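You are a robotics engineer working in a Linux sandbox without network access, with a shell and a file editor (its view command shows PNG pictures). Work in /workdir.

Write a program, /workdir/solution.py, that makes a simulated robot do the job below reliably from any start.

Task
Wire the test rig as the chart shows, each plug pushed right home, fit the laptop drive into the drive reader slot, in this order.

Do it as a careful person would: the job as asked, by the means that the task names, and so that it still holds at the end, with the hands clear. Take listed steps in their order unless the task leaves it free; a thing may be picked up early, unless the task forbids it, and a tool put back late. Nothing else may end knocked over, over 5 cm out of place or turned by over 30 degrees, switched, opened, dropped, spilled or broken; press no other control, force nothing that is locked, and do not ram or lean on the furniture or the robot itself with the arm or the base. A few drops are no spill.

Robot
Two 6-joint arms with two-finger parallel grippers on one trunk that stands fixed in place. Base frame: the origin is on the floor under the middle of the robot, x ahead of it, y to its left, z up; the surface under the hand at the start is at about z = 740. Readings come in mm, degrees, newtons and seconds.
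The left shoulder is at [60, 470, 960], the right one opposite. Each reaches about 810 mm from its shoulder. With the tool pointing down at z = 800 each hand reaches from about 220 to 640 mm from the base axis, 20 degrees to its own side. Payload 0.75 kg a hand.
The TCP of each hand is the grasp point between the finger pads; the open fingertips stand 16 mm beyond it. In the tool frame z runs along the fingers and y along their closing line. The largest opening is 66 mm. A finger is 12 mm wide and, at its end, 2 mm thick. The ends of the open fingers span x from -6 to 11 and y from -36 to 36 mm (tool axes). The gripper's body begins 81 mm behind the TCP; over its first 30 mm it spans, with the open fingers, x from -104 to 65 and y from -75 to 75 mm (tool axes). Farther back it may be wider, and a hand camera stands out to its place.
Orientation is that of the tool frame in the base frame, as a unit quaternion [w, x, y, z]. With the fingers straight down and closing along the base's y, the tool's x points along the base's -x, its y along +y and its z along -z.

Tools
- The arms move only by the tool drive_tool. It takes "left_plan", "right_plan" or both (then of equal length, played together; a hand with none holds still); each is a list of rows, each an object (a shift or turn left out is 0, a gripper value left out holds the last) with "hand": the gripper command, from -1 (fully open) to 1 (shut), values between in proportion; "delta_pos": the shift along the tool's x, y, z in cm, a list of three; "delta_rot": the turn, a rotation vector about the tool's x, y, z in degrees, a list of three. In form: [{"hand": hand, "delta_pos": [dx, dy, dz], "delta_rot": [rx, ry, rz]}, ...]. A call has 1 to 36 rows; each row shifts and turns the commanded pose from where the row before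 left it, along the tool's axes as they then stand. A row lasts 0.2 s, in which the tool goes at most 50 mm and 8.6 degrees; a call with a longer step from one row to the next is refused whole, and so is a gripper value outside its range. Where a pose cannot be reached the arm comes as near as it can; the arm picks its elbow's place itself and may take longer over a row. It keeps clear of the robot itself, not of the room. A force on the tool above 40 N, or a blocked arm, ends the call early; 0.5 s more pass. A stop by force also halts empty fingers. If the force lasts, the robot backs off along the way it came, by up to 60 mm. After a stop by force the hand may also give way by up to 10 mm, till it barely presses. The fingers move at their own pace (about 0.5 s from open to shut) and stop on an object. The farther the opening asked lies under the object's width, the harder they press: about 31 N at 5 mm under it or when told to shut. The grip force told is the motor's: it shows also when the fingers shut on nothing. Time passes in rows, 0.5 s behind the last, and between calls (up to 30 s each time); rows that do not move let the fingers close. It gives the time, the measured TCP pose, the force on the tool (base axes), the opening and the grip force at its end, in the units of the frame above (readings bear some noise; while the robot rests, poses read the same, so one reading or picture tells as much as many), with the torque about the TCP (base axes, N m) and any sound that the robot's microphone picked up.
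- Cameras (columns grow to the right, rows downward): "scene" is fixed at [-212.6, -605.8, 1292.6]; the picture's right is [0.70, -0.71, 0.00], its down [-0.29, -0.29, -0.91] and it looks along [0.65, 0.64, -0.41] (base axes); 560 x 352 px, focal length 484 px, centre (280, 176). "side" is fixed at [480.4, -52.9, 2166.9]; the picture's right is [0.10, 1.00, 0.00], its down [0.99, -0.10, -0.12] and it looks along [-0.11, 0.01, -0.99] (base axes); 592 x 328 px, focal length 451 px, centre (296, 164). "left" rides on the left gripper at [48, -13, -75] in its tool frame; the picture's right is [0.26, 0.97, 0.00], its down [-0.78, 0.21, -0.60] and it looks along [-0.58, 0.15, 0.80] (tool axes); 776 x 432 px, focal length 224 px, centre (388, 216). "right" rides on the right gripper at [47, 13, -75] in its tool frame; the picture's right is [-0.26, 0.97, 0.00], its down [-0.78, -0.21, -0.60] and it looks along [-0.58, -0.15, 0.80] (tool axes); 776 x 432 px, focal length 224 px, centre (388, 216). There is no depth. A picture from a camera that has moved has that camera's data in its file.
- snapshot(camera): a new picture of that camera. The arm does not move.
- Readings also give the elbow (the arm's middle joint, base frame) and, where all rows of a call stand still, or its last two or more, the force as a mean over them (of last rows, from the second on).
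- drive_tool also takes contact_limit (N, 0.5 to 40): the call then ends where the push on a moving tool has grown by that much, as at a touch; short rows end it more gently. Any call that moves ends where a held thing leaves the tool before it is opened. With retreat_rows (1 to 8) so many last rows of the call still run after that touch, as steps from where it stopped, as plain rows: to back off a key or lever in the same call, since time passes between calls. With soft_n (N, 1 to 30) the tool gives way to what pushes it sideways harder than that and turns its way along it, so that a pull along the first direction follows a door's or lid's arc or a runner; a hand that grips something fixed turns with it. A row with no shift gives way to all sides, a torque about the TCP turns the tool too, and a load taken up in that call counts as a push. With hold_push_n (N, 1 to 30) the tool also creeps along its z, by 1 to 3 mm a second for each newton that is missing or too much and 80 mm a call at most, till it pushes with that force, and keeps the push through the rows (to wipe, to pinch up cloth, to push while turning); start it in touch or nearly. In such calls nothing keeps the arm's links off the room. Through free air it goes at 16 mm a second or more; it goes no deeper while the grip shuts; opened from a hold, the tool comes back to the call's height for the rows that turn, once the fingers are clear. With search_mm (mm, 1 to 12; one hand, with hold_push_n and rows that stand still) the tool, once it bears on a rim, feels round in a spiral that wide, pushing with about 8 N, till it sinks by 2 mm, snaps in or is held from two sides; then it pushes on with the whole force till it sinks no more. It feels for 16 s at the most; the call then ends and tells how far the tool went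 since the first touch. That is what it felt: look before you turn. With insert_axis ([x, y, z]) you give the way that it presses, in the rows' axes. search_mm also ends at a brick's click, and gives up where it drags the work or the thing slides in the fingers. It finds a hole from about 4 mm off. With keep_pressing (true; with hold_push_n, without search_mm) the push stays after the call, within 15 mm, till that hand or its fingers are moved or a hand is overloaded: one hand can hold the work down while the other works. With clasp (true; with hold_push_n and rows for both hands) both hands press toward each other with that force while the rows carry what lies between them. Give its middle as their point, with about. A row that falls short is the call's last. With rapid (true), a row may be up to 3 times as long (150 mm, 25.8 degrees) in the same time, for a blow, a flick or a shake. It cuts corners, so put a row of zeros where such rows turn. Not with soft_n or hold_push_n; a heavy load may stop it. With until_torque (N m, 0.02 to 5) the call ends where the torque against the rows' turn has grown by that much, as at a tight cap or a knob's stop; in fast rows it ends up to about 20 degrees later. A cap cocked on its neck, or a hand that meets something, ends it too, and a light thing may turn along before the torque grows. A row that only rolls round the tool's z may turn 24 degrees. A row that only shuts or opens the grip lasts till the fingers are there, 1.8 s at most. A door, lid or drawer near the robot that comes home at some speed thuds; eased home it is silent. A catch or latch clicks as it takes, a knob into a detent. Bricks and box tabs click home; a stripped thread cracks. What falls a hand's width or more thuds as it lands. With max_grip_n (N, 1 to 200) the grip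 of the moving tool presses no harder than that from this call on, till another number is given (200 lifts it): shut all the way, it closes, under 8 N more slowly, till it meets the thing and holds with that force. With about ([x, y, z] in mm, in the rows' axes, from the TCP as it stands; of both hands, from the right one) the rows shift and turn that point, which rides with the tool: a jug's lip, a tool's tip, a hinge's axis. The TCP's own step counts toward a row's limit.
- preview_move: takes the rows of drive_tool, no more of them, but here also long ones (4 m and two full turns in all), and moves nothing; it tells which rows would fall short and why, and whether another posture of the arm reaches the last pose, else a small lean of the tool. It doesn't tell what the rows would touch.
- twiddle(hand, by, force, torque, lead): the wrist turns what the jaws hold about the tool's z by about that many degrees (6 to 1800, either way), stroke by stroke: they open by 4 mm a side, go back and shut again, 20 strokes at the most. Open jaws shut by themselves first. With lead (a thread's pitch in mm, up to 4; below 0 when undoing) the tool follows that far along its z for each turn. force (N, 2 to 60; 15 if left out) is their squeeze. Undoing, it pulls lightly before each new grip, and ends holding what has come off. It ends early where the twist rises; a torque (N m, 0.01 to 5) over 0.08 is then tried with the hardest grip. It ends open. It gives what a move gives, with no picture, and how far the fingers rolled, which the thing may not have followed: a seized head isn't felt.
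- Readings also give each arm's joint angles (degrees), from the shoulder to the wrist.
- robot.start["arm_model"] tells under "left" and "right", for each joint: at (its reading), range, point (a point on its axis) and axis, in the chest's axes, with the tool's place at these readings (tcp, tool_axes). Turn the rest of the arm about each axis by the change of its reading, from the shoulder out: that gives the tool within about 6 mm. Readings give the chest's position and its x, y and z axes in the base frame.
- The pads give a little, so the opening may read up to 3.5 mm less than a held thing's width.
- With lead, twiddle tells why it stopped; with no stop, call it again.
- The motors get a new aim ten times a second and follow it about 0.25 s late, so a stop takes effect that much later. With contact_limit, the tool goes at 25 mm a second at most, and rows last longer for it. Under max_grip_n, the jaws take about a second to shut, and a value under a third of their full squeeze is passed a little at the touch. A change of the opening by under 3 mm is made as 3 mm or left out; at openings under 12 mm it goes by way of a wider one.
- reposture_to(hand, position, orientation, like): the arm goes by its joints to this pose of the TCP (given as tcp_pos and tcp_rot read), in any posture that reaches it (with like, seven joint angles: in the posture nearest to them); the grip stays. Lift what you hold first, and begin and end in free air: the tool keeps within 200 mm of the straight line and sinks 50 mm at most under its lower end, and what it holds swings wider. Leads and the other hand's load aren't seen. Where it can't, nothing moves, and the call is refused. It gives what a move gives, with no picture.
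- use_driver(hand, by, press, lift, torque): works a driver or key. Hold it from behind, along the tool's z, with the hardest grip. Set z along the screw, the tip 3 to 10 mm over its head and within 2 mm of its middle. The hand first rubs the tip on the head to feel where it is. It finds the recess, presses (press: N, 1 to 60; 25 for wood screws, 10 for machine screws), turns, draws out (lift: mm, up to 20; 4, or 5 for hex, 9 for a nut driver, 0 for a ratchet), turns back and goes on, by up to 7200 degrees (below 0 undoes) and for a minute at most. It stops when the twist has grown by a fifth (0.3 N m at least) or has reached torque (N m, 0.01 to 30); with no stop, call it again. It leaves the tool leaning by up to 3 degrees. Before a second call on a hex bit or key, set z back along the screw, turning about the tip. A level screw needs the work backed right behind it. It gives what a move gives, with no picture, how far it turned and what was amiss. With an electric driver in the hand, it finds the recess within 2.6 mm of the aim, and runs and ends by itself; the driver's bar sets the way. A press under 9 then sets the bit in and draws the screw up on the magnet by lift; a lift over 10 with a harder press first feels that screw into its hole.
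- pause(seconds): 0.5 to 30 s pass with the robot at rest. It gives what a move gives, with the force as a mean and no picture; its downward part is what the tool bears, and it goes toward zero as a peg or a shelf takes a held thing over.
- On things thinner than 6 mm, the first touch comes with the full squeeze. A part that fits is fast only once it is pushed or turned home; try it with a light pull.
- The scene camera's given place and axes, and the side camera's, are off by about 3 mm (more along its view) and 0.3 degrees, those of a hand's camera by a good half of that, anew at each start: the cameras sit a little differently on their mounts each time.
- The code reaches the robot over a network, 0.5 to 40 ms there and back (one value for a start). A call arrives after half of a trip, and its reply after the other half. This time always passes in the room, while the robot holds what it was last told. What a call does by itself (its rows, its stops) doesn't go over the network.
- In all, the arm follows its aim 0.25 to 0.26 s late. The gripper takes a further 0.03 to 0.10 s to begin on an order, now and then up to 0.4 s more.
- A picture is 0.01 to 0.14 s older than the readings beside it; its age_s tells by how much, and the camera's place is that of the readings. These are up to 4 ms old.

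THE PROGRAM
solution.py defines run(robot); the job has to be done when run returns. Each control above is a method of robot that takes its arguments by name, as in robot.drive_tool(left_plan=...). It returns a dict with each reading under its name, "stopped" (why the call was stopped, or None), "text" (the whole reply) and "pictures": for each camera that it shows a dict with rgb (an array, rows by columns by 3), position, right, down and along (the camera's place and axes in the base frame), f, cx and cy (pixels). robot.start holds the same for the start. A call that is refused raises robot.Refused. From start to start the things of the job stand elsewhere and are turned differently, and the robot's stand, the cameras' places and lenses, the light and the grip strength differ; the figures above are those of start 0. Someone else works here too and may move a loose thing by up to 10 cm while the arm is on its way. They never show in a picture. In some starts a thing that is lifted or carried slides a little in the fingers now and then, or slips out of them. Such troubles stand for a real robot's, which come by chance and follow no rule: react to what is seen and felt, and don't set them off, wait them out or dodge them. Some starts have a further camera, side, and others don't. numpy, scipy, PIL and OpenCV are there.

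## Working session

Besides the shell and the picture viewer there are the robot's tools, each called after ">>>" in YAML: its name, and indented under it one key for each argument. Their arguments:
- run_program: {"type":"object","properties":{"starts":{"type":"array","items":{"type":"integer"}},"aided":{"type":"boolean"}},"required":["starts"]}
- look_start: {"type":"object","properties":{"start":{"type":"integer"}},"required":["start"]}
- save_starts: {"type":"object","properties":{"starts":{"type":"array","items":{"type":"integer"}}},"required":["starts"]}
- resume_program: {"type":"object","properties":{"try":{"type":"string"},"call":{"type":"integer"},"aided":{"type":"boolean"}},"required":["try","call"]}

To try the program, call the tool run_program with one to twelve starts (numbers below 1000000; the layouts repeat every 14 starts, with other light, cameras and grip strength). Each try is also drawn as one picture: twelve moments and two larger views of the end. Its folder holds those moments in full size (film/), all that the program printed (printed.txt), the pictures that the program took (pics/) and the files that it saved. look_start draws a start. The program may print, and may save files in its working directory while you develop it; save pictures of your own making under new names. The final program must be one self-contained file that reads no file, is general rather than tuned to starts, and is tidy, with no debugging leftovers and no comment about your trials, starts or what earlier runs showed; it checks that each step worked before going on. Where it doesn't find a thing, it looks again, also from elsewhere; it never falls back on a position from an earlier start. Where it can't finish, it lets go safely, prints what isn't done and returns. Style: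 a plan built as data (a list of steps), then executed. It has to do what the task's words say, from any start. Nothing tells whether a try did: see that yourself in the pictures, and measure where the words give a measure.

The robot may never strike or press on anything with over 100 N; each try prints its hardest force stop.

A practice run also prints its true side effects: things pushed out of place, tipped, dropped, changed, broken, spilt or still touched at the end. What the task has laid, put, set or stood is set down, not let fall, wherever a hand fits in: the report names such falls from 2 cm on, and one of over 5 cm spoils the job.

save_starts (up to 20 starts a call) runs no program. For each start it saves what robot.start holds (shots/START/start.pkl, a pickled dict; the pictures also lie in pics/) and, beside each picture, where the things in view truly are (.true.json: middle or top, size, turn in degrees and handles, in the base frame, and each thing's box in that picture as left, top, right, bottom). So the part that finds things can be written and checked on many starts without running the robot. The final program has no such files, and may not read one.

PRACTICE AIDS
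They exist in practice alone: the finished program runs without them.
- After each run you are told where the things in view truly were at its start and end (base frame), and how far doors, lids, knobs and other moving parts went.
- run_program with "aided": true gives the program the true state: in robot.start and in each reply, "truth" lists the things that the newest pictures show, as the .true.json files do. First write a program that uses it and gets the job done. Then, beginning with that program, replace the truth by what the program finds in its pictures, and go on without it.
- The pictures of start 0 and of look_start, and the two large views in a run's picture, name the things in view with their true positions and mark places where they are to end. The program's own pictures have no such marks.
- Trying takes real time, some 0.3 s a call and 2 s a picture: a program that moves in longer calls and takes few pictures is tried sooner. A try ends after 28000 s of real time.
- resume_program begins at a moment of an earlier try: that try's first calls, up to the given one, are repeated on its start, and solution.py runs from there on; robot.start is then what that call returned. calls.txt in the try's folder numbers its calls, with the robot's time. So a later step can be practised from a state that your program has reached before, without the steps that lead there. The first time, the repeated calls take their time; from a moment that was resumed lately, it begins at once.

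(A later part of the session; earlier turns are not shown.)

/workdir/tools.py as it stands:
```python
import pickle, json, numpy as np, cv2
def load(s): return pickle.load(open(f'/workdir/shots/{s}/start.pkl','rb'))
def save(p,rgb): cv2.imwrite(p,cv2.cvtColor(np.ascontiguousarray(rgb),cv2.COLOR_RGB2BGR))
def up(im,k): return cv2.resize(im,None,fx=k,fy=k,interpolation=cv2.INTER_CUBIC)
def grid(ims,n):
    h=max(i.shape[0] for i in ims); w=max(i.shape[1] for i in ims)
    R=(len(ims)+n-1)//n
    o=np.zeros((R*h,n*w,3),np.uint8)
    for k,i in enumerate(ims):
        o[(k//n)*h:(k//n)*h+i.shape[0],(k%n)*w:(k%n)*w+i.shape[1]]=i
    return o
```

View /workdir/tmp/a.png

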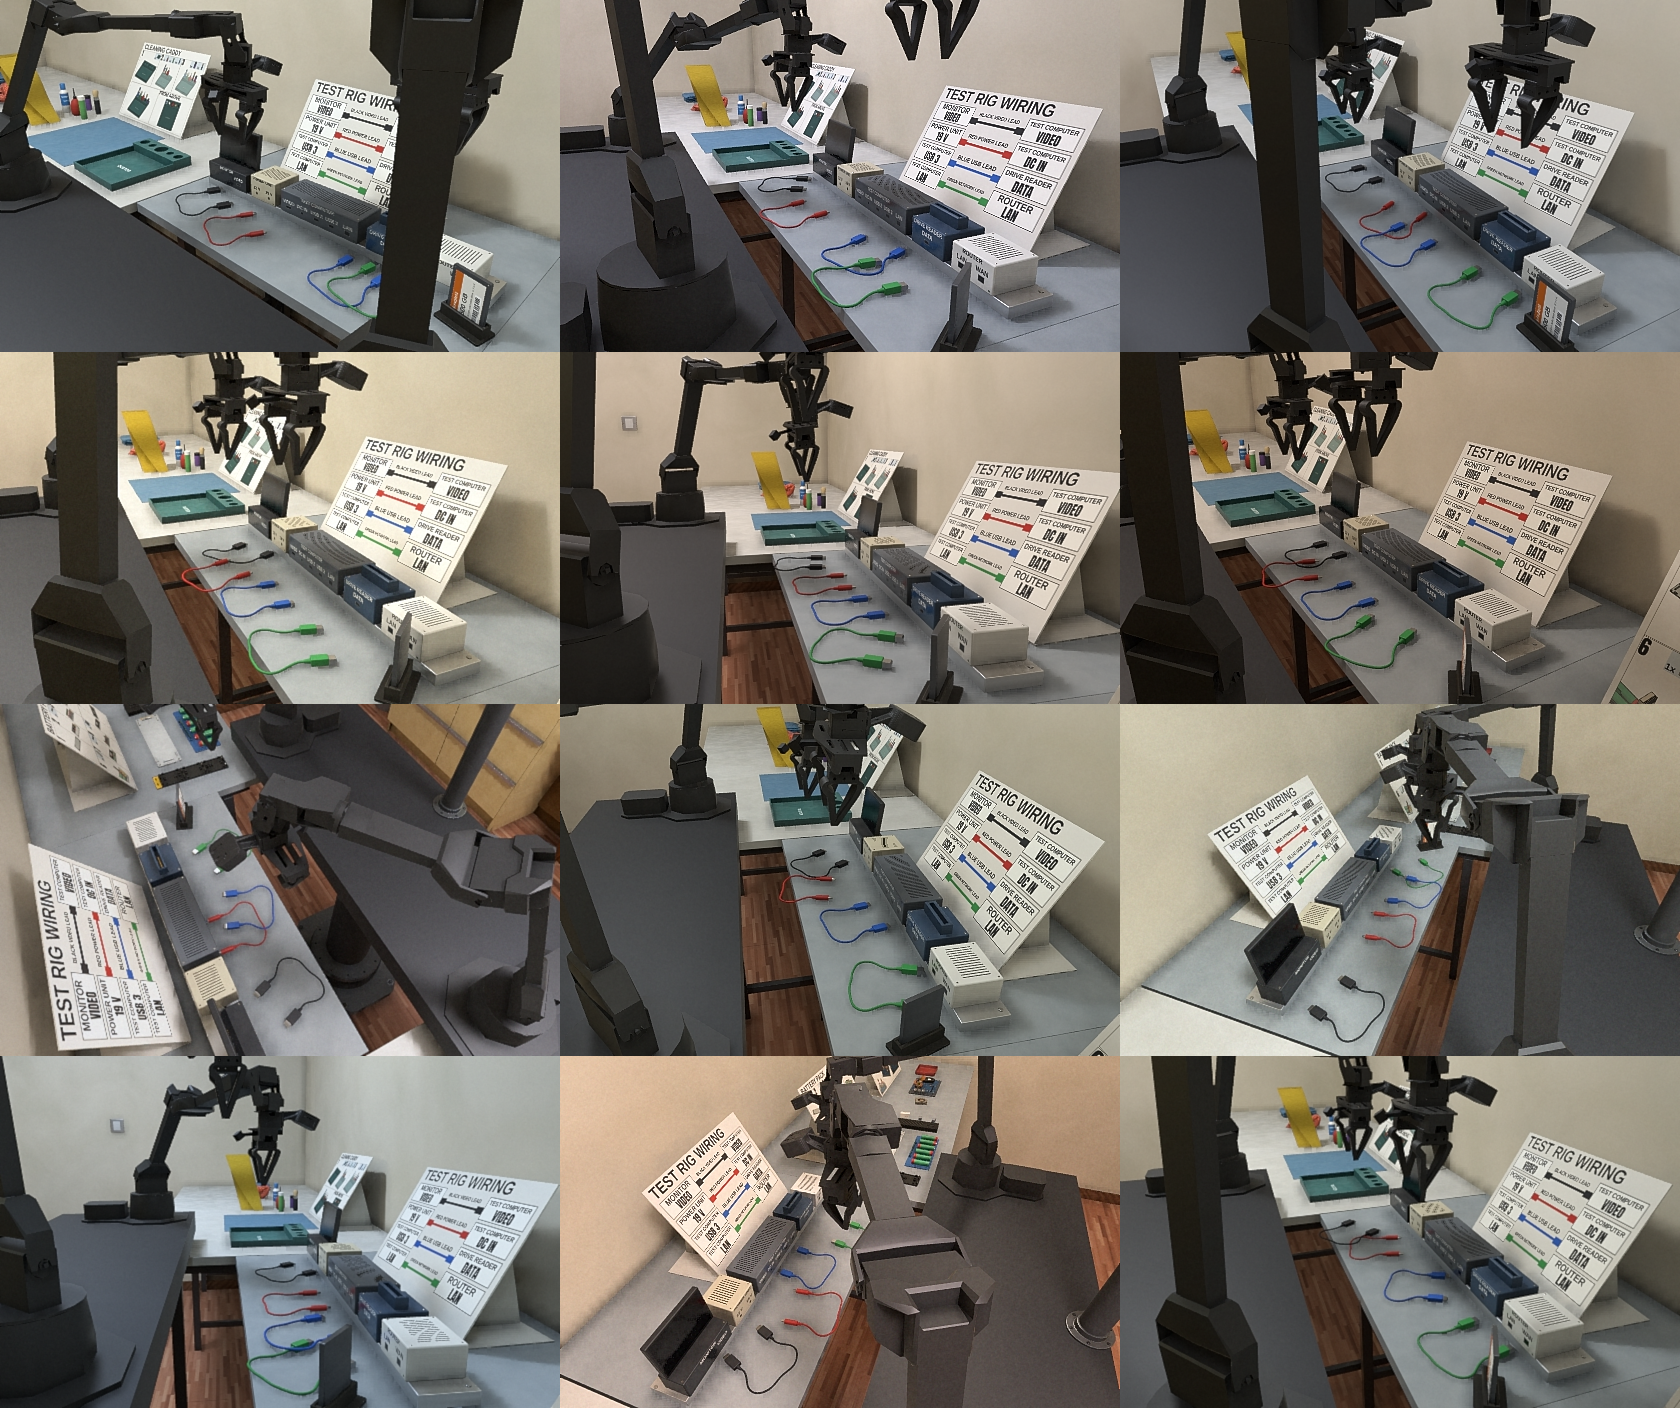

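```bash
cd /workdir; python3 -c "
from tools import *
im=load(1)['pictures']['scene']['rgb']
save('tmp/a.png',up(im[70:352,200:560],4))
save('tmp/b.png',grid([load(s)['pictures'][c]['rgb'] for s in (1,2,8) for c in ('left','right')],2))
"
```

```text
(no output)
```

View /workdir/tmp/a.png

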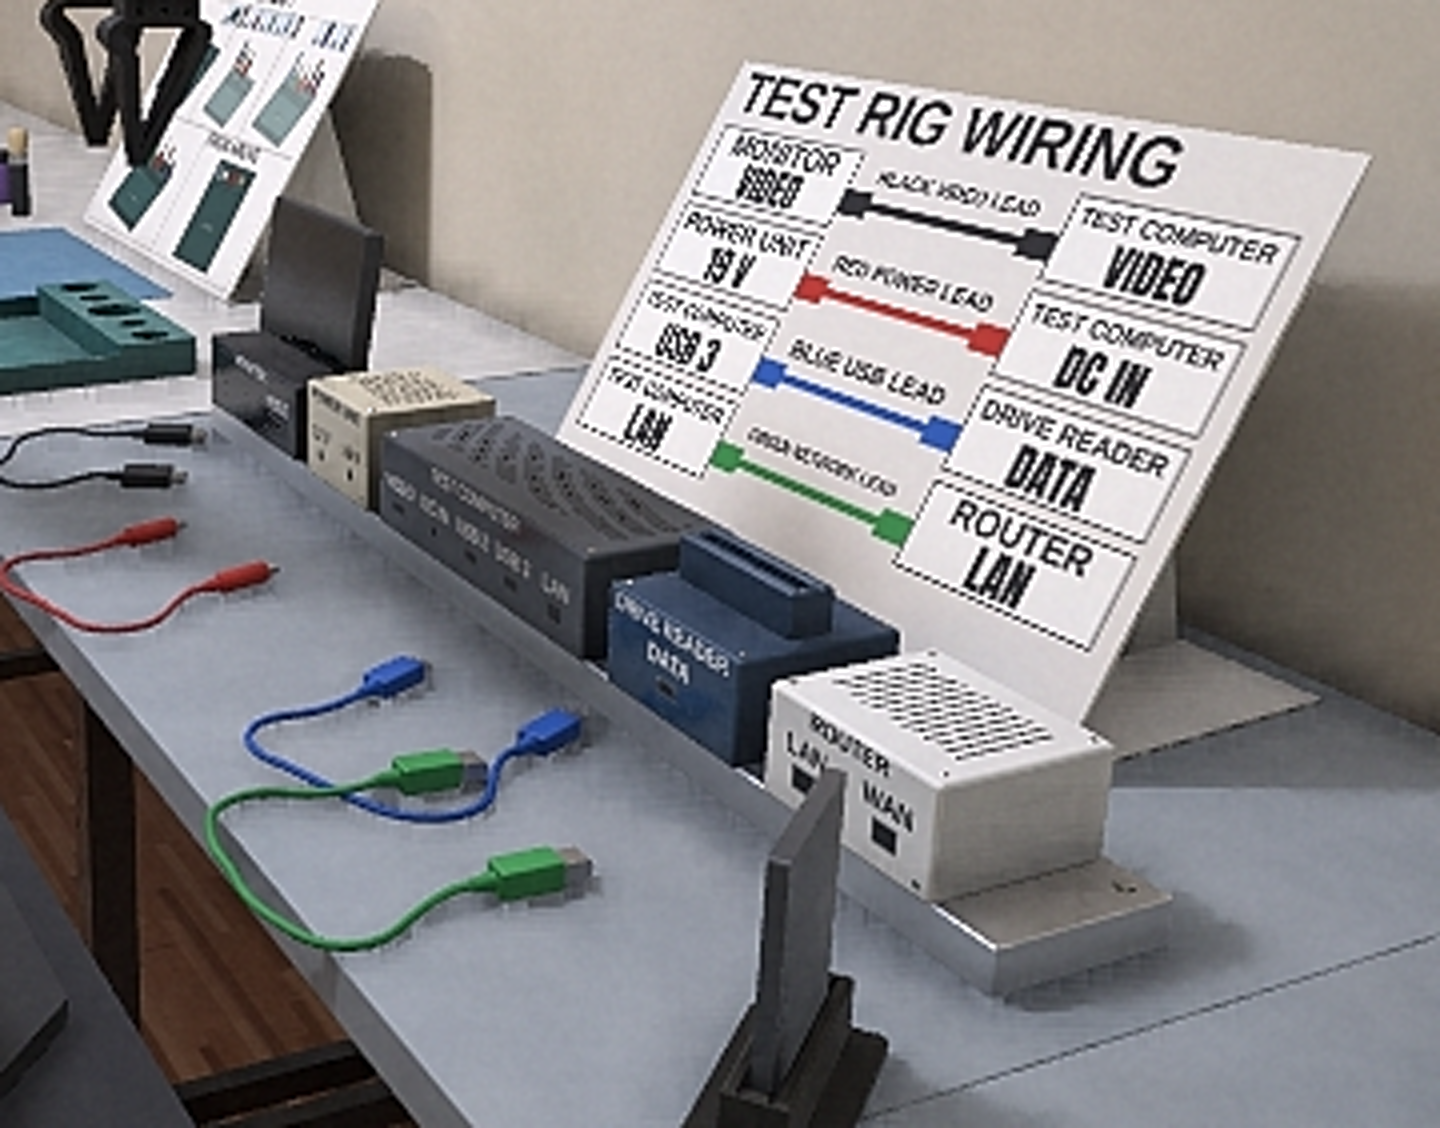

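View /workdir/tmp/b.png

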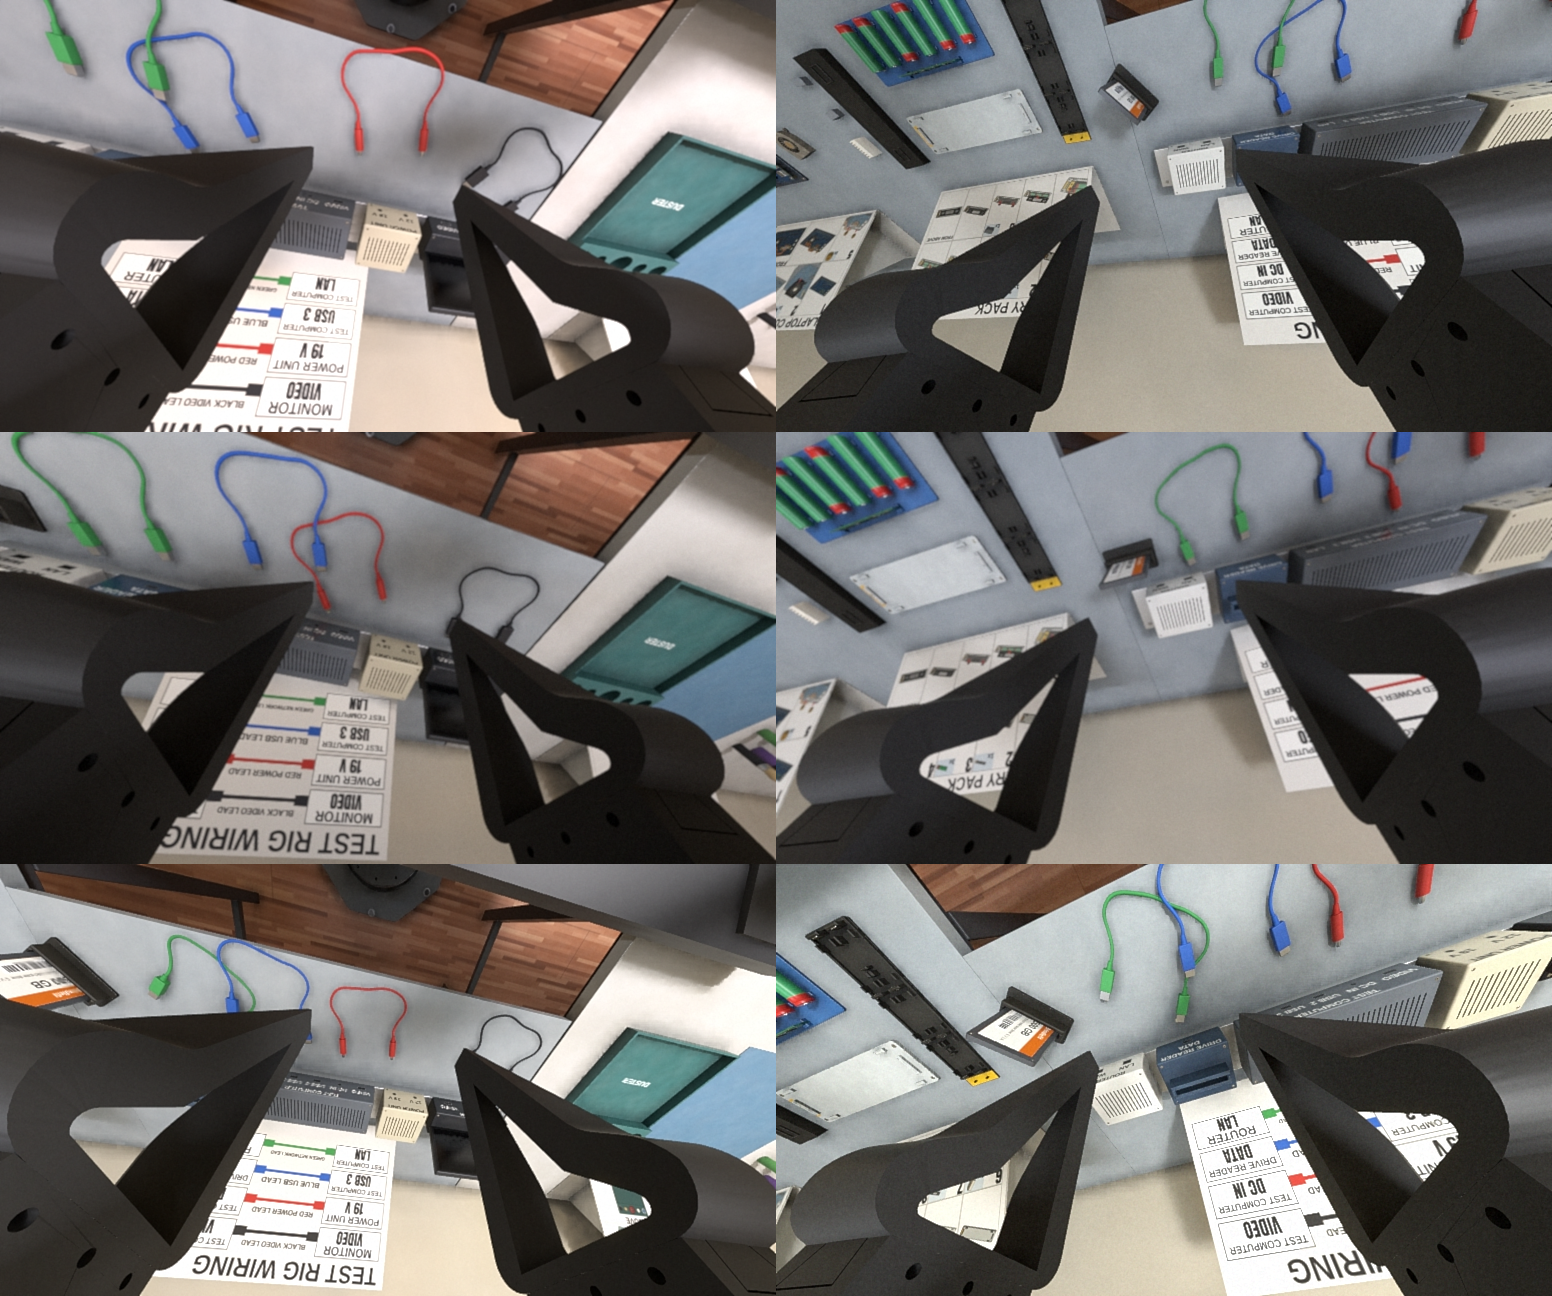

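```bash
cd /workdir; cat > solution.py <<'E'
import numpy as np, pickle, time
from scipy.spatial.transform import Rotation as Rot
def q2R(q): return Rot.from_quat([q[1],q[2],q[3],q[0]]).as_matrix()
DOWN=np.diag([-1.,1,-1])
def run(robot):
    st=robot.start
    print([k for k in dir(robot) if not k.startswith('_')])
    print(st.get('truth'))
    log=[]
    cmd={h:(np.array(st[h+'_tcp_pos']),q2R(st[h+'_tcp_rot'])) for h in ('left','right')}
    def move(h,p,R,hand=-1,**kw):
        p0,R0=cmd[h]; p=np.array(p,float)
        rv=Rot.from_matrix(R0.T@R).as_rotvec()
        n=int(max(1,np.ceil(np.linalg.norm(p-p0)/40),np.ceil(np.degrees(np.linalg.norm(rv))/8)))
        rows=[];Rc=R0
        for i in range(n):
            rows.append({'hand':hand,'delta_pos':list(Rc.T@(p-p0)/n/10),'delta_rot':list(np.degrees(rv)/n)})
            Rc=Rc@Rot.from_rotvec(rv/n).as_matrix()
        t=time.time()
        r=robot.drive_tool(**{h+'_plan':rows},**kw)
        cmd[h]=(p,R)
        print(h,'cmd',p,'got',r[h+'_tcp_pos'],'rot err',np.degrees(Rot.from_matrix(q2R(r[h+'_tcp_rot'])@R.T).as_rotvec()).round(2),'F',r[h+'_contact_force'],r['stopped'],list(r['pictures']),'t',r['t'],time.time()-t)
        return r
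    def snap(h):
        t=time.time()
        r=robot.snapshot(camera=h); log.append(r); print('snap',r.get('t'),r.get(h+'_tcp_pos'),time.time()-t); return r
    def Ry(a): return Rot.from_euler('y',a,degrees=True).as_matrix()
    r=move('left',[400,250,900],DOWN); print(r['text']); print(r.keys())
    r=snap('left'); print(r['text']); print(r.keys())
    for y in (280,160,60):
        move('left',[420,y,830],DOWN); snap('left')
        move('left',[430,y,800],Ry(-30)@DOWN); snap('left')
    move('left',[350,300,950],DOWN)
    move('right',[400,-280,950],DOWN); snap('right')
    for y in (-280,-180,-80):
        move('right',[420,y,850],DOWN); snap('right')
        move('right',[430,y,810],Ry(-30)@DOWN); snap('right')
    for k in range(6):
        move('right',[430,-80+k+1,810],Ry(-30)@DOWN)
    for k in range(6):
        move('right',[430,-75-k,810],Ry(-30)@DOWN)
    for k in range(6):
        move('right',[430,-80,811+k],Ry(-30)@DOWN)
    for k in range(6):
        move('right',[430,-80,815-k],Ry(-30)@DOWN)
    pickle.dump(log,open('log.pkl','wb'))
E
```

```text
(no output)
```

>>> run_program:
  starts: [0]
  aided: true

```text
start 0: the program ran to its end; ended at 40 s after 53 calls; force stops 0; side effects: none; picture: runs/002_start0/film.png
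truly, at the start (base frame, mm): black video lead middle [388.0, 305.0, 743.0]; black plug middle [475.0, 318.0, 745.0], turned -113.0 degrees; black plug middle [439.0, 233.0, 745.0], turned -113.0 degrees; red power lead middle [358.0, 151.0, 743.0]; red plug middle [446.0, 156.0, 746.0], turned -118.0 degrees; red plug middle [403.0, 75.0, 746.0], turned -118.0 degrees; blue usb lead middle [376.0, -166.0, 743.0]; blue plug middle [457.0, -129.0, 745.0], turned -94.0 degrees; blue plug middle [446.0, -215.0, 745.0], turned -94.0 degrees; green network lead middle [381.0, -209.0, 744.0]; green plug middle [466.0, -179.0, 746.0], turned -100.0 degrees; green plug middle [447.0, -269.0, 746.0], turned -100.0 degrees; laptop drive middle [448.0, -382.0, 795.0], turned -103.0 degrees; drive reader slot top [541.0, -195.0, 811.0], turned -90.0 degrees; drive holder middle [448.0, -382.0, 753.0], turned -103.0 degrees; wiring chart middle [696.0, 26.0, 873.0], turned -94.0 degrees
truly, at the end (base frame, mm): black video lead middle [388.0, 305.0, 743.0]; black plug middle [475.0, 318.0, 745.0], turned -113.0 degrees; black plug middle [439.0, 233.0, 745.0], turned -113.0 degrees; red power lead middle [358.0, 151.0, 743.0]; red plug middle [446.0, 156.0, 746.0], turned -118.0 degrees; red plug middle [403.0, 75.0, 746.0], turned -118.0 degrees; blue usb lead middle [376.0, -166.0, 743.0]; blue plug middle [457.0, -129.0, 745.0], turned -94.0 degrees; blue plug middle [446.0, -215.0, 745.0], turned -94.0 degrees; green network lead middle [381.0, -209.0, 744.0]; green plug middle [466.0, -179.0, 746.0], turned -100.0 degrees; green plug middle [447.0, -269.0, 746.0], turned -100.0 degrees; laptop drive middle [448.0, -382.0, 795.0], turned -103.0 degrees; drive reader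 slot top [541.0, -195.0, 811.0], turned -90.0 degrees; wiring chart middle [696.0, 26.0, 873.0], turned -94.0 degrees; drive holder middle [448.0, -382.0, 753.0], turned -103.0 degrees
-1.47  0.57 -0.27] F [-2.5, -5.1, -2.8] None [] t 26.5 0.3672318458557129
right cmd [430. -75. 810.] got [429.9, -79.9, 799.7] rot err [-1.39  0.57 -0.13] F [-0.2, -1.6, -1.8] None [] t 27.2 0.3413972854614258
right cmd [430. -76. 810.] got [430.0, -79.8, 799.9] rot err [-1.39  0.57 -0.13] F [0.2, -0.5, -1.7] None [] t 28.1 0.33891916275024414
right cmd [430. -77. 810.] got [430.0, -79.8, 799.9] rot err [-1.39  0.34 -0.13] F [2.9, 4.6, -2.2] None [] t 28.8 0.5805163383483887
right cmd [430. -78. 810.] got [429.8, -80.2, 799.7] rot err [-1.47  0.45 -0.27] F [6.4, 10.2, -3.0] None [] t 29.5 0.31734776496887207
right cmd [430. -79. 810.] got [429.7, -81.1, 798.9] rot err [-1.5   0.45 -0.16] F [7.1, 9.7, -3.4] None [] t 30.3 0.36963820457458496
right cmd [430. -80. 810.] got [429.7, -82.2, 798.3] rot err [-1.53  0.57 -0.05] F [6.5, 10.7, -4.1] None [] t 31.0 0.3144869804382324
right cmd [430. -80. 811.] got [429.0, -83.7, 797.1] rot err [-1.83  0.68 -0.25] F [6.6, 11.0, -4.0] None [] t 31.8 0.3131380081176758
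right cmd [430. -80. 812.] got [429.0, -83.8, 797.2] rot err [-1.83  0.68 -0.25] F [4.9, 7.6, -6.0] None [] t 32.5 0.33431458473205566
right cmd [430. -80. 813.] got [429.0, -83.8, 797.4] rot err [-1.72  0.68 -0.22] F [5.4, 8.9, -5.8] None [] t 33.2 0.32758259773254395
right cmd [430. -80. 814.] got [429.0, -83.9, 797.6] rot err [-1.86  0.68 -0.14] F [5.6, 7.9, -6.4] None [] t 34.0 0.5630533695220947
right cmd [430. -80. 815.] got [429.1, -83.8, 798.6] rot err [-1.75  0.68 -0.11] F [5.3, 7.2, -6.1] None [] t 34.7 0.30263447761535645
right cmd [430. -80. 816.] got [428.6, -84.1, 799.2] rot err [-1.89  0.82 -0.03] F [3.9, 5.7, -6.5] None [] t 35.5 0.2976400852203369
right cmd [430. -80. 815.] got [428.7, -84.1, 799.4] rot err [-1.89  0.82 -0.03] F [5.8, 8.9, -5.6] None [] t 36.2 0.2967567443847656
right cmd [430. -80. 814.] got [428.7, -84.1, 799.5] rot err [-1.86  0.82 -0.14] F [5.6, 8.0, -5.5] None [] t 36.9 0.3864128589630127
right cmd [430. -80. 813.] got [428.7, -84.1, 799.7] rot err [-1.86  0.82 -0.14] F [0.3, 1.3, -4.4] None [] t 37.7 0.5047225952148438
right cmd [430. -80. 812.] got [429.2, -84.1, 800.0] rot err [-1.75  0.68 -0.11] F [4.6, 6.4, -3.6] None [] t 38.4 0.4181511402130127
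right cmd [430. -80. 811.] got [429.5, -83.9, 800.2] rot err [-1.61  0.57 -0.19] F [4.2, 5.7, -1.6] None [] t 39.2 0.45606517791748047
right cmd [430. -80. 810.] got [429.6, -83.7, 800.4] rot err [-1.61  0.45 -0.19] F [2.2, 3.2, -2.2] None [] t 39.9 0.29128336906433105
```

```bash
cd /workdir; ls runs/002_start0 runs/002_start0/*/; cut -c1-1500 runs/002_start0/printed.txt | head -90; head -20 runs/002_start0/calls.txt | cut -c1-300
```

```text
runs/002_start0:
calls.txt
film
film.png
log.pkl
pics
printed.txt
solution.py

runs/002_start0/film/:
00_0s.png
01_6s.png
02_6s.png
03_12s.png
04_18s.png
05_23s.png
06_23s.png
07_28s.png
08_33s.png
09_38s.png
10_38s.png
11_40s.png

runs/002_start0/pics/:
000_left.json
000_left.png
000_right.json
000_right.png
000_scene.json
000_scene.png
000_side.json
000_side.png
002_left.json
002_left.png
004_left.json
004_left.png
006_left.json
006_left.png
009_left.json
009_left.png
011_left.json
011_left.png
013_left.json
013_left.png
015_left.json
015_left.png
019_right.json
019_right.png
021_right.json
021_right.png
023_right.json
023_right.png
026_right.json
026_right.png
028_right.json
028_right.png
030_right.json
030_right.png
032_right.json
032_right.png
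['Refused', 'start']
[{'name': 'black video lead', 'centre': [388.0, 305.0, 743.0], 'corners': [[352.0, 263.0, 742.0], [417.0, 242.0, 745.0], [453.0, 327.0, 745.0], [397.0, 363.0, 742.0]], 'top_z': 746.0}, {'name': 'black plug', 'centre': [475.0, 318.0, 745.0], 'size': [20.0, 11.0, 51.0], 'yaw': -113.0, 'tilt': 90, 'foot_top_z': [740.0, 751.0]}, {'name': 'black plug', 'centre': [439.0, 233.0, 745.0], 'size': [20.0, 11.0, 51.0], 'yaw': -113.0, 'tilt': 90, 'foot_top_z': [740.0, 751.0]}, {'name': 'red power lead', 'centre': [358.0, 151.0, 743.0], 'corners': [[316.0, 111.0, 742.0], [383.0, 85.0, 746.0], [426.0, 167.0, 746.0], [367.0, 207.0, 742.0]], 'top_z': 746.0}, {'name': 'red plug', 'centre': [446.0, 156.0, 746.0], 'size': [12.0, 12.0, 50.0], 'yaw': -118.0, 'tilt': 90, 'foot_top_z': [740.0, 752.0]}, {'name': 'red plug', 'centre': [403.0, 75.0, 746.0], 'size': [12.0, 12.0, 50.0], 'yaw': -118.0, 'tilt': 90, 'foot_top_z': [740.0, 752.0]}, {'name': 'blue usb lead', 'centre': [376.0, -166.0, 743.0], 'corners': [[349.0, -214.0, 742.0], [423.0, -214.0, 745.0], [434.0, -127.0, 745.0], [368.0, -108.0, 742.0]], 'top_z': 745.0}, {'name': 'blue plug', 'centre': [457.0, -129.0, 745.0], 'size': [16.0, 10.0, 49.0], 'yaw': -94.0, 'tilt': 90, 'foot_top_z': [740.0, 750.0]}, {'name': 'blue plug', 'centre': [446.0, -215.0, 745.0], 'size': [16.0, 10.0, 49.0], 'yaw': -94.0, 'tilt': 90, 'foot_top_z': [740.0, 750.0]}, {'name': 'green network lead', 'centre': [381.0, -209.0, 744.0], 'corners': [[356.0, -264.0, 744.0], [4
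left cmd [400. 250. 900.] got [400.3, 247.8, 893.9] rot err [0.46 1.15 0.  ] F [11.4, -7.1, -0.3] None [] t 2.0 0.8196742534637451
t: 2.0
left_tcp_pos: [400.3, 247.8, 893.9]
left_tcp_rot: [-0.01, 0.0, 1.0, 0.004]
left_contact_force: [11.4, -7.1, -0.3]
left_torque: [0.24, 0.27, -0.02]
left_opening: 65.9
left_gripper_force: 0.1
left_joint angles: [33.0, 16.8, 0.0, 100.3, 0.3, 64.2, 32.9]
left_elbow: [180.0, 392.0, 1230.1]
right_tcp_pos: [411.9, -305.5, 1058.9]
right_tcp_rot: [-0.005, -0.001, 1.0, -0.001]
right_contact_force: [0.5, -0.6, 0.2]
right_torque: [0.06, -0.02, 0.03]
right_opening: 65.9
right_gripper_force: 0.1
right_joint angles: [25.0, 6.0, 0.0, 82.7, 0.2, 91.9, 24.8]
right_elbow: [142.0, -432.0, 1252.0]
left joints allow a turn about the tool's z of: [200.0, -140.0]
chest position: [0.0, 0.1, 960.1]
chest axes: [[1.0, 0.0, 0.0], [0.0, 1.0, 0.0], [0.0, 0.0, 1.0]]
dict_keys(['stopped', 'text', 't', 'left_tcp_pos', 'left_tcp_rot', 'left_contact_force', 'left_torque', 'left_opening', 'left_gripper_force', 'left_joint angles', 'left_elbow', 'right_tcp_pos', 'right_tcp_rot', 'right_contact_force', 'right_torque', 'right_opening', 'right_gripper_force', 'right_joint angles', 'right_elbow', "left joints allow a turn about the tool's z of", 'chest position', 'chest axes', 'truth', 'pictures'])
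snap None None 0.6746370792388916
taken
dict_keys(['stopped', 'text', 'taken', 'truth', 'pictures'])
left cmd [420. 280. 830.] got [421.3, 275.8, 840.0] rot err [-0.57 -0.57 -0.11] F [3.7, -1.8, 3.7] None [] t 2.9 0.4497547149658203
snap None None 0.598444938659668
left cmd [430. 280. 800.] got [432.1, 279.8, 800.6] rot err [-0.52  0.45  1.05] F [5.8, -3.4, -2.1] None [] t 4.4 0.5705652236938477
snap None None 0.6699469089508057
left cmd [420. 160. 830.] got [417.7, 161.5, 834.9] rot err [-0.34 -0.23  0.  ] F [-9.6, 8.7, -0.2] None [] t 5.9 0.8435330390930176
snap None None 0.709343433380127
left cmd [430. 160. 800.] got [429.8, 160.9, 795.6] rot err [0.6  1.04 0.87] F [7.5, -7.7, -3.6] None [] t 7.3 0.6448907852172852
snap None None 0.6155266761779785
left cmd [420.  60. 830.] got [418.7, 60.9, 833.7] rot err [-0.11 -0.46  0.11] F [-10.8, 12.5, 0.0] None [] t 8.7 0.7725992202758789
snap None None 0.5737924575805664
left cmd [430.  60. 800.] got [429.3, 62.6, 787.4] rot err [1.11 1.29 0.3 ] F [8.0, -12.8, -5.3] None [] t 10.0 0.6346778869628906
snap None None 0.5654613971710205
left cmd [350. 300. 950.] got [352.2, 297.1, 946.0] rot err [-0.23 -0.11 -0.23] F [8.3, -6.5, -0.4] None [] t 12.2 0.8403527736663818
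right cmd [ 400. -280.  950.] got [401.2, -280.1, 957.2] rot err [ 0.34 -0.46  0.  ] F [1.0, -1.1, 4.4] None [] t 13.4 0.616844892501831
snap None None 0.598665714263916
right cmd [ 420. -280.  850.] got [422.5, -276.6, 857.6] rot err [ 0.34 -0.46 -0.11] F [1.8, 1.5, 4.2] None [] t 14.5 0.48201918601989746
snap None None 0.5427947044372559
right cmd [ 430. -280.  810.] got [432.3, -280.4, 809.0] rot err [-0.13  0.2  -0.39] F [5.2, 3.4, -0.6] None [] t 16.0 0.5914180278778076
snap None None 0.5545659065246582
right cmd [ 420. -180.  850.] got [418.8, -179.8, 854.0] rot err [ 0.   -0.46 -0.11] F [-10.6, -8.2, 0.5] None [] t 17.8 0.7901833057403564
snap None None 0.6453440189361572
right cmd [ 430. -180.  810.] got [430.4, -182.4, 804.4] rot err [-0.66  0.93 -0.65] F [6.0, 6.5, -1.9] None [] t 19.1 0.5642650127410889
snap None None 0.5612256526947021
right cmd [420. -80. 850.] got [420.5, -81.8, 852.0] rot err [-0.11 -0.69 -0.11] F [-10.6, -11.6, -0.2] None [] t 20.6 0.7398068904876709
snap None None 0.554274320602417
right cmd [430. -80. 810.] got [430.2, -84.6, 796.1] rot err [-1.63  1.04 -0.56] F [7.2, 9.9, -4.0] None [] t 22.0 0.726564884185791
snap None None 0.6376688480377197
right cmd [430. -79. 810.] got [430.2, -84.4, 796.2] rot err [-1.8   0.68 -0.36] F [5.5, 6.9, -4.0] None [] t 22.8 0.41294121742248535
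right cmd [430. -78. 810.] got [429.8, -83.9, 796.2] rot err [-1.8   0.68 -0.36] F [0.9, 1.5, -4.7] None [] t 23.5 0.43445658683776855
right cmd [430. -77. 810.] got [429.7, -83.3, 796.7] rot err [-1.61  0.68 -0.19] F [-2.0, -3.8, -4.3] None [] t 24.3 0.34165310859680176
right cmd [430. -76. 810.] got [430.0, -82.3, 797.6] rot err [-1.61  0.57 -0.19] F [-2.0, -3.8, -2.9] None [] t 25.0 0.29844093322753906
right cmd [430. -75. 810.] got [430.3, -81.1, 799.1] rot err [-1.47  0.57 -0.27] F [-2.9, -5.5, -3.7] None [] t 25.7 0.34433817863464355
right cmd [430. -74. 810.] got [429.9, -80.2, 799.4] rot err [-1.47  0.57 -0.27] F [-2.5, -5.1, -2.8] None [] t 26.5 0.3672318458557129
right cmd [430. -75. 810.] got [429.9, -79.9, 799.7] rot err [-1.39  0.57 -0.13] F [-0.2, -1.6, -1.8] None [] t 27.2 0.3413972854614258
right cmd [430. -76. 810.] got [430.0, -79.8, 799.9] rot err [-1.39  0.57 -0.13] F [0.2, -0.5, -1.7] None [] t 28.1 0.33891916275024414
right cmd [430. -77. 810.] got [430.0, -79.8, 799.9] rot err [-1.39  0.34 -0.13] F [2.9, 4.6, -2.2] None [] t 28.8 0.5805163383483887
right cmd [430. -78. 810.] got [429.8, -80.2, 799.7] rot err [-1.47  0.45 -0.27] F [6.4, 10.2, -3.0] None [] t 29.5 0.31734776496887207
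right cmd [430. -79. 810.] got [429.7, -81.1, 798.9] rot err [-1.5   0.45 -0.16] F [7.1, 9.7, -3.4] None [] t 30.3 0.36963820457458496
right cmd [430. -80. 810.] got [429.7, -82.2, 798.3] rot err [-1.53  0.57 -0.05] F [6.5, 10.7, -4.1] None [] t 31.0 0.3144869804382324
right cmd [430. -80. 811.] got [429.0, -83.7, 797.1] rot err [-1.83  0.68 -0.25] F [6.6, 11.0, -4.0] None [] t 31.8 0.3131380081176758
right cmd [430. -80. 812.] got [429.0, -83.8, 797.2] rot err [-1.83  0.68 -0.25] F [4.9, 7.6, -6.0] None [] t 32.5 0.33431458473205566
right cmd [430. -80. 813.] got [429.0, -83.8, 797.4] rot err [-1.72  0.68 -0.22] F [5.4, 8.9, -5.8] None [] t 33.2 0.32758259773254395
right cmd [430. -80. 814.] got [429.0, -83.9, 797.6] rot err [-1.86  0.68 -0.14] F [5.6, 7.9, -6.4] None [] t 34.0 0.5630533695220947
right cmd [430. -80. 815.] got [429.1, -83.8, 798.6] rot err [-1.75  0.68 -0.11] F [5.3, 7.2, -6.1] None [] t 34.7 0.30263447761535645
right cmd [430. -80. 816.] got [428.6, -84.1, 799.2] rot err [-1.89  0.82 -0.03] F [3.9, 5.7, -6.5] None [] t 35.5 0.2976400852203369
right cmd [430. -80. 815.] got [428.7, -84.1, 799.4] rot err [-1.89  0.82 -0.03] F [5.8, 8.9, -5.6] None [] t 36.2 0.2967567443847656
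right cmd [430. -80. 814.] got [428.7, -84.1, 799.5] rot err [-1.86  0.82 -0.14] F [5.6, 8.0, -5.5] None [] t 36.9 0.3864128589630127
right cmd [430. -80. 813.] got [428.7, -84.1, 799.7] rot err [-1.86  0.82 -0.14] F [0.3, 1.3, -4.4] None [] t 37.7 0.5047225952148438
right cmd [430. -80. 812.] got [429.2, -84.1, 800.0] rot err [-1.75  0.68 -0.11] F [4.6, 6.4, -3.6] None [] t 38.4 0.4181511402130127
right cmd [430. -80. 811.] got [429.5, -83.9, 800.2] rot err [-1.61  0.57 -0.19] F [4.2, 5.7, -1.6] None [] t 39.2 0.45606517791748047
right cmd [430. -80. 810.] got [429.6, -83.7, 800.4] rot err [-1.61  0.45 -0.19] F [2.2, 3.2, -2.2] None [] t 39.9 0.29128336906433105
1 2.0 s drive_tool
2 2.0 s snapshot
3 2.9 s drive_tool
4 3.0 s snapshot
5 4.4 s drive_tool
6 4.4 s snapshot
7 5.9 s drive_tool
8 5.9 s snapshot
9 7.3 s drive_tool
10 7.3 s snapshot
11 8.7 s drive_tool
12 8.7 s snapshot
13 10.0 s drive_tool
14 10.1 s snapshot
15 12.2 s drive_tool
16 13.4 s drive_tool
17 13.4 s snapshot
18 14.5 s drive_tool
19 14.6 s snapshot
20 16.0 s drive_tool
```

```bash
cd /workdir; python3 -c "
from tools import *
L=pickle.load(open('runs/002_start0/log.pkl','rb'))
ims=[list(r['pictures'].values())[0]['rgb'] for r in L]
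save('tmp/a.png',grid(ims[1:7],2)); save('tmp/b.png',grid(ims[8:14],2))
"
```

```text
(no output)
```

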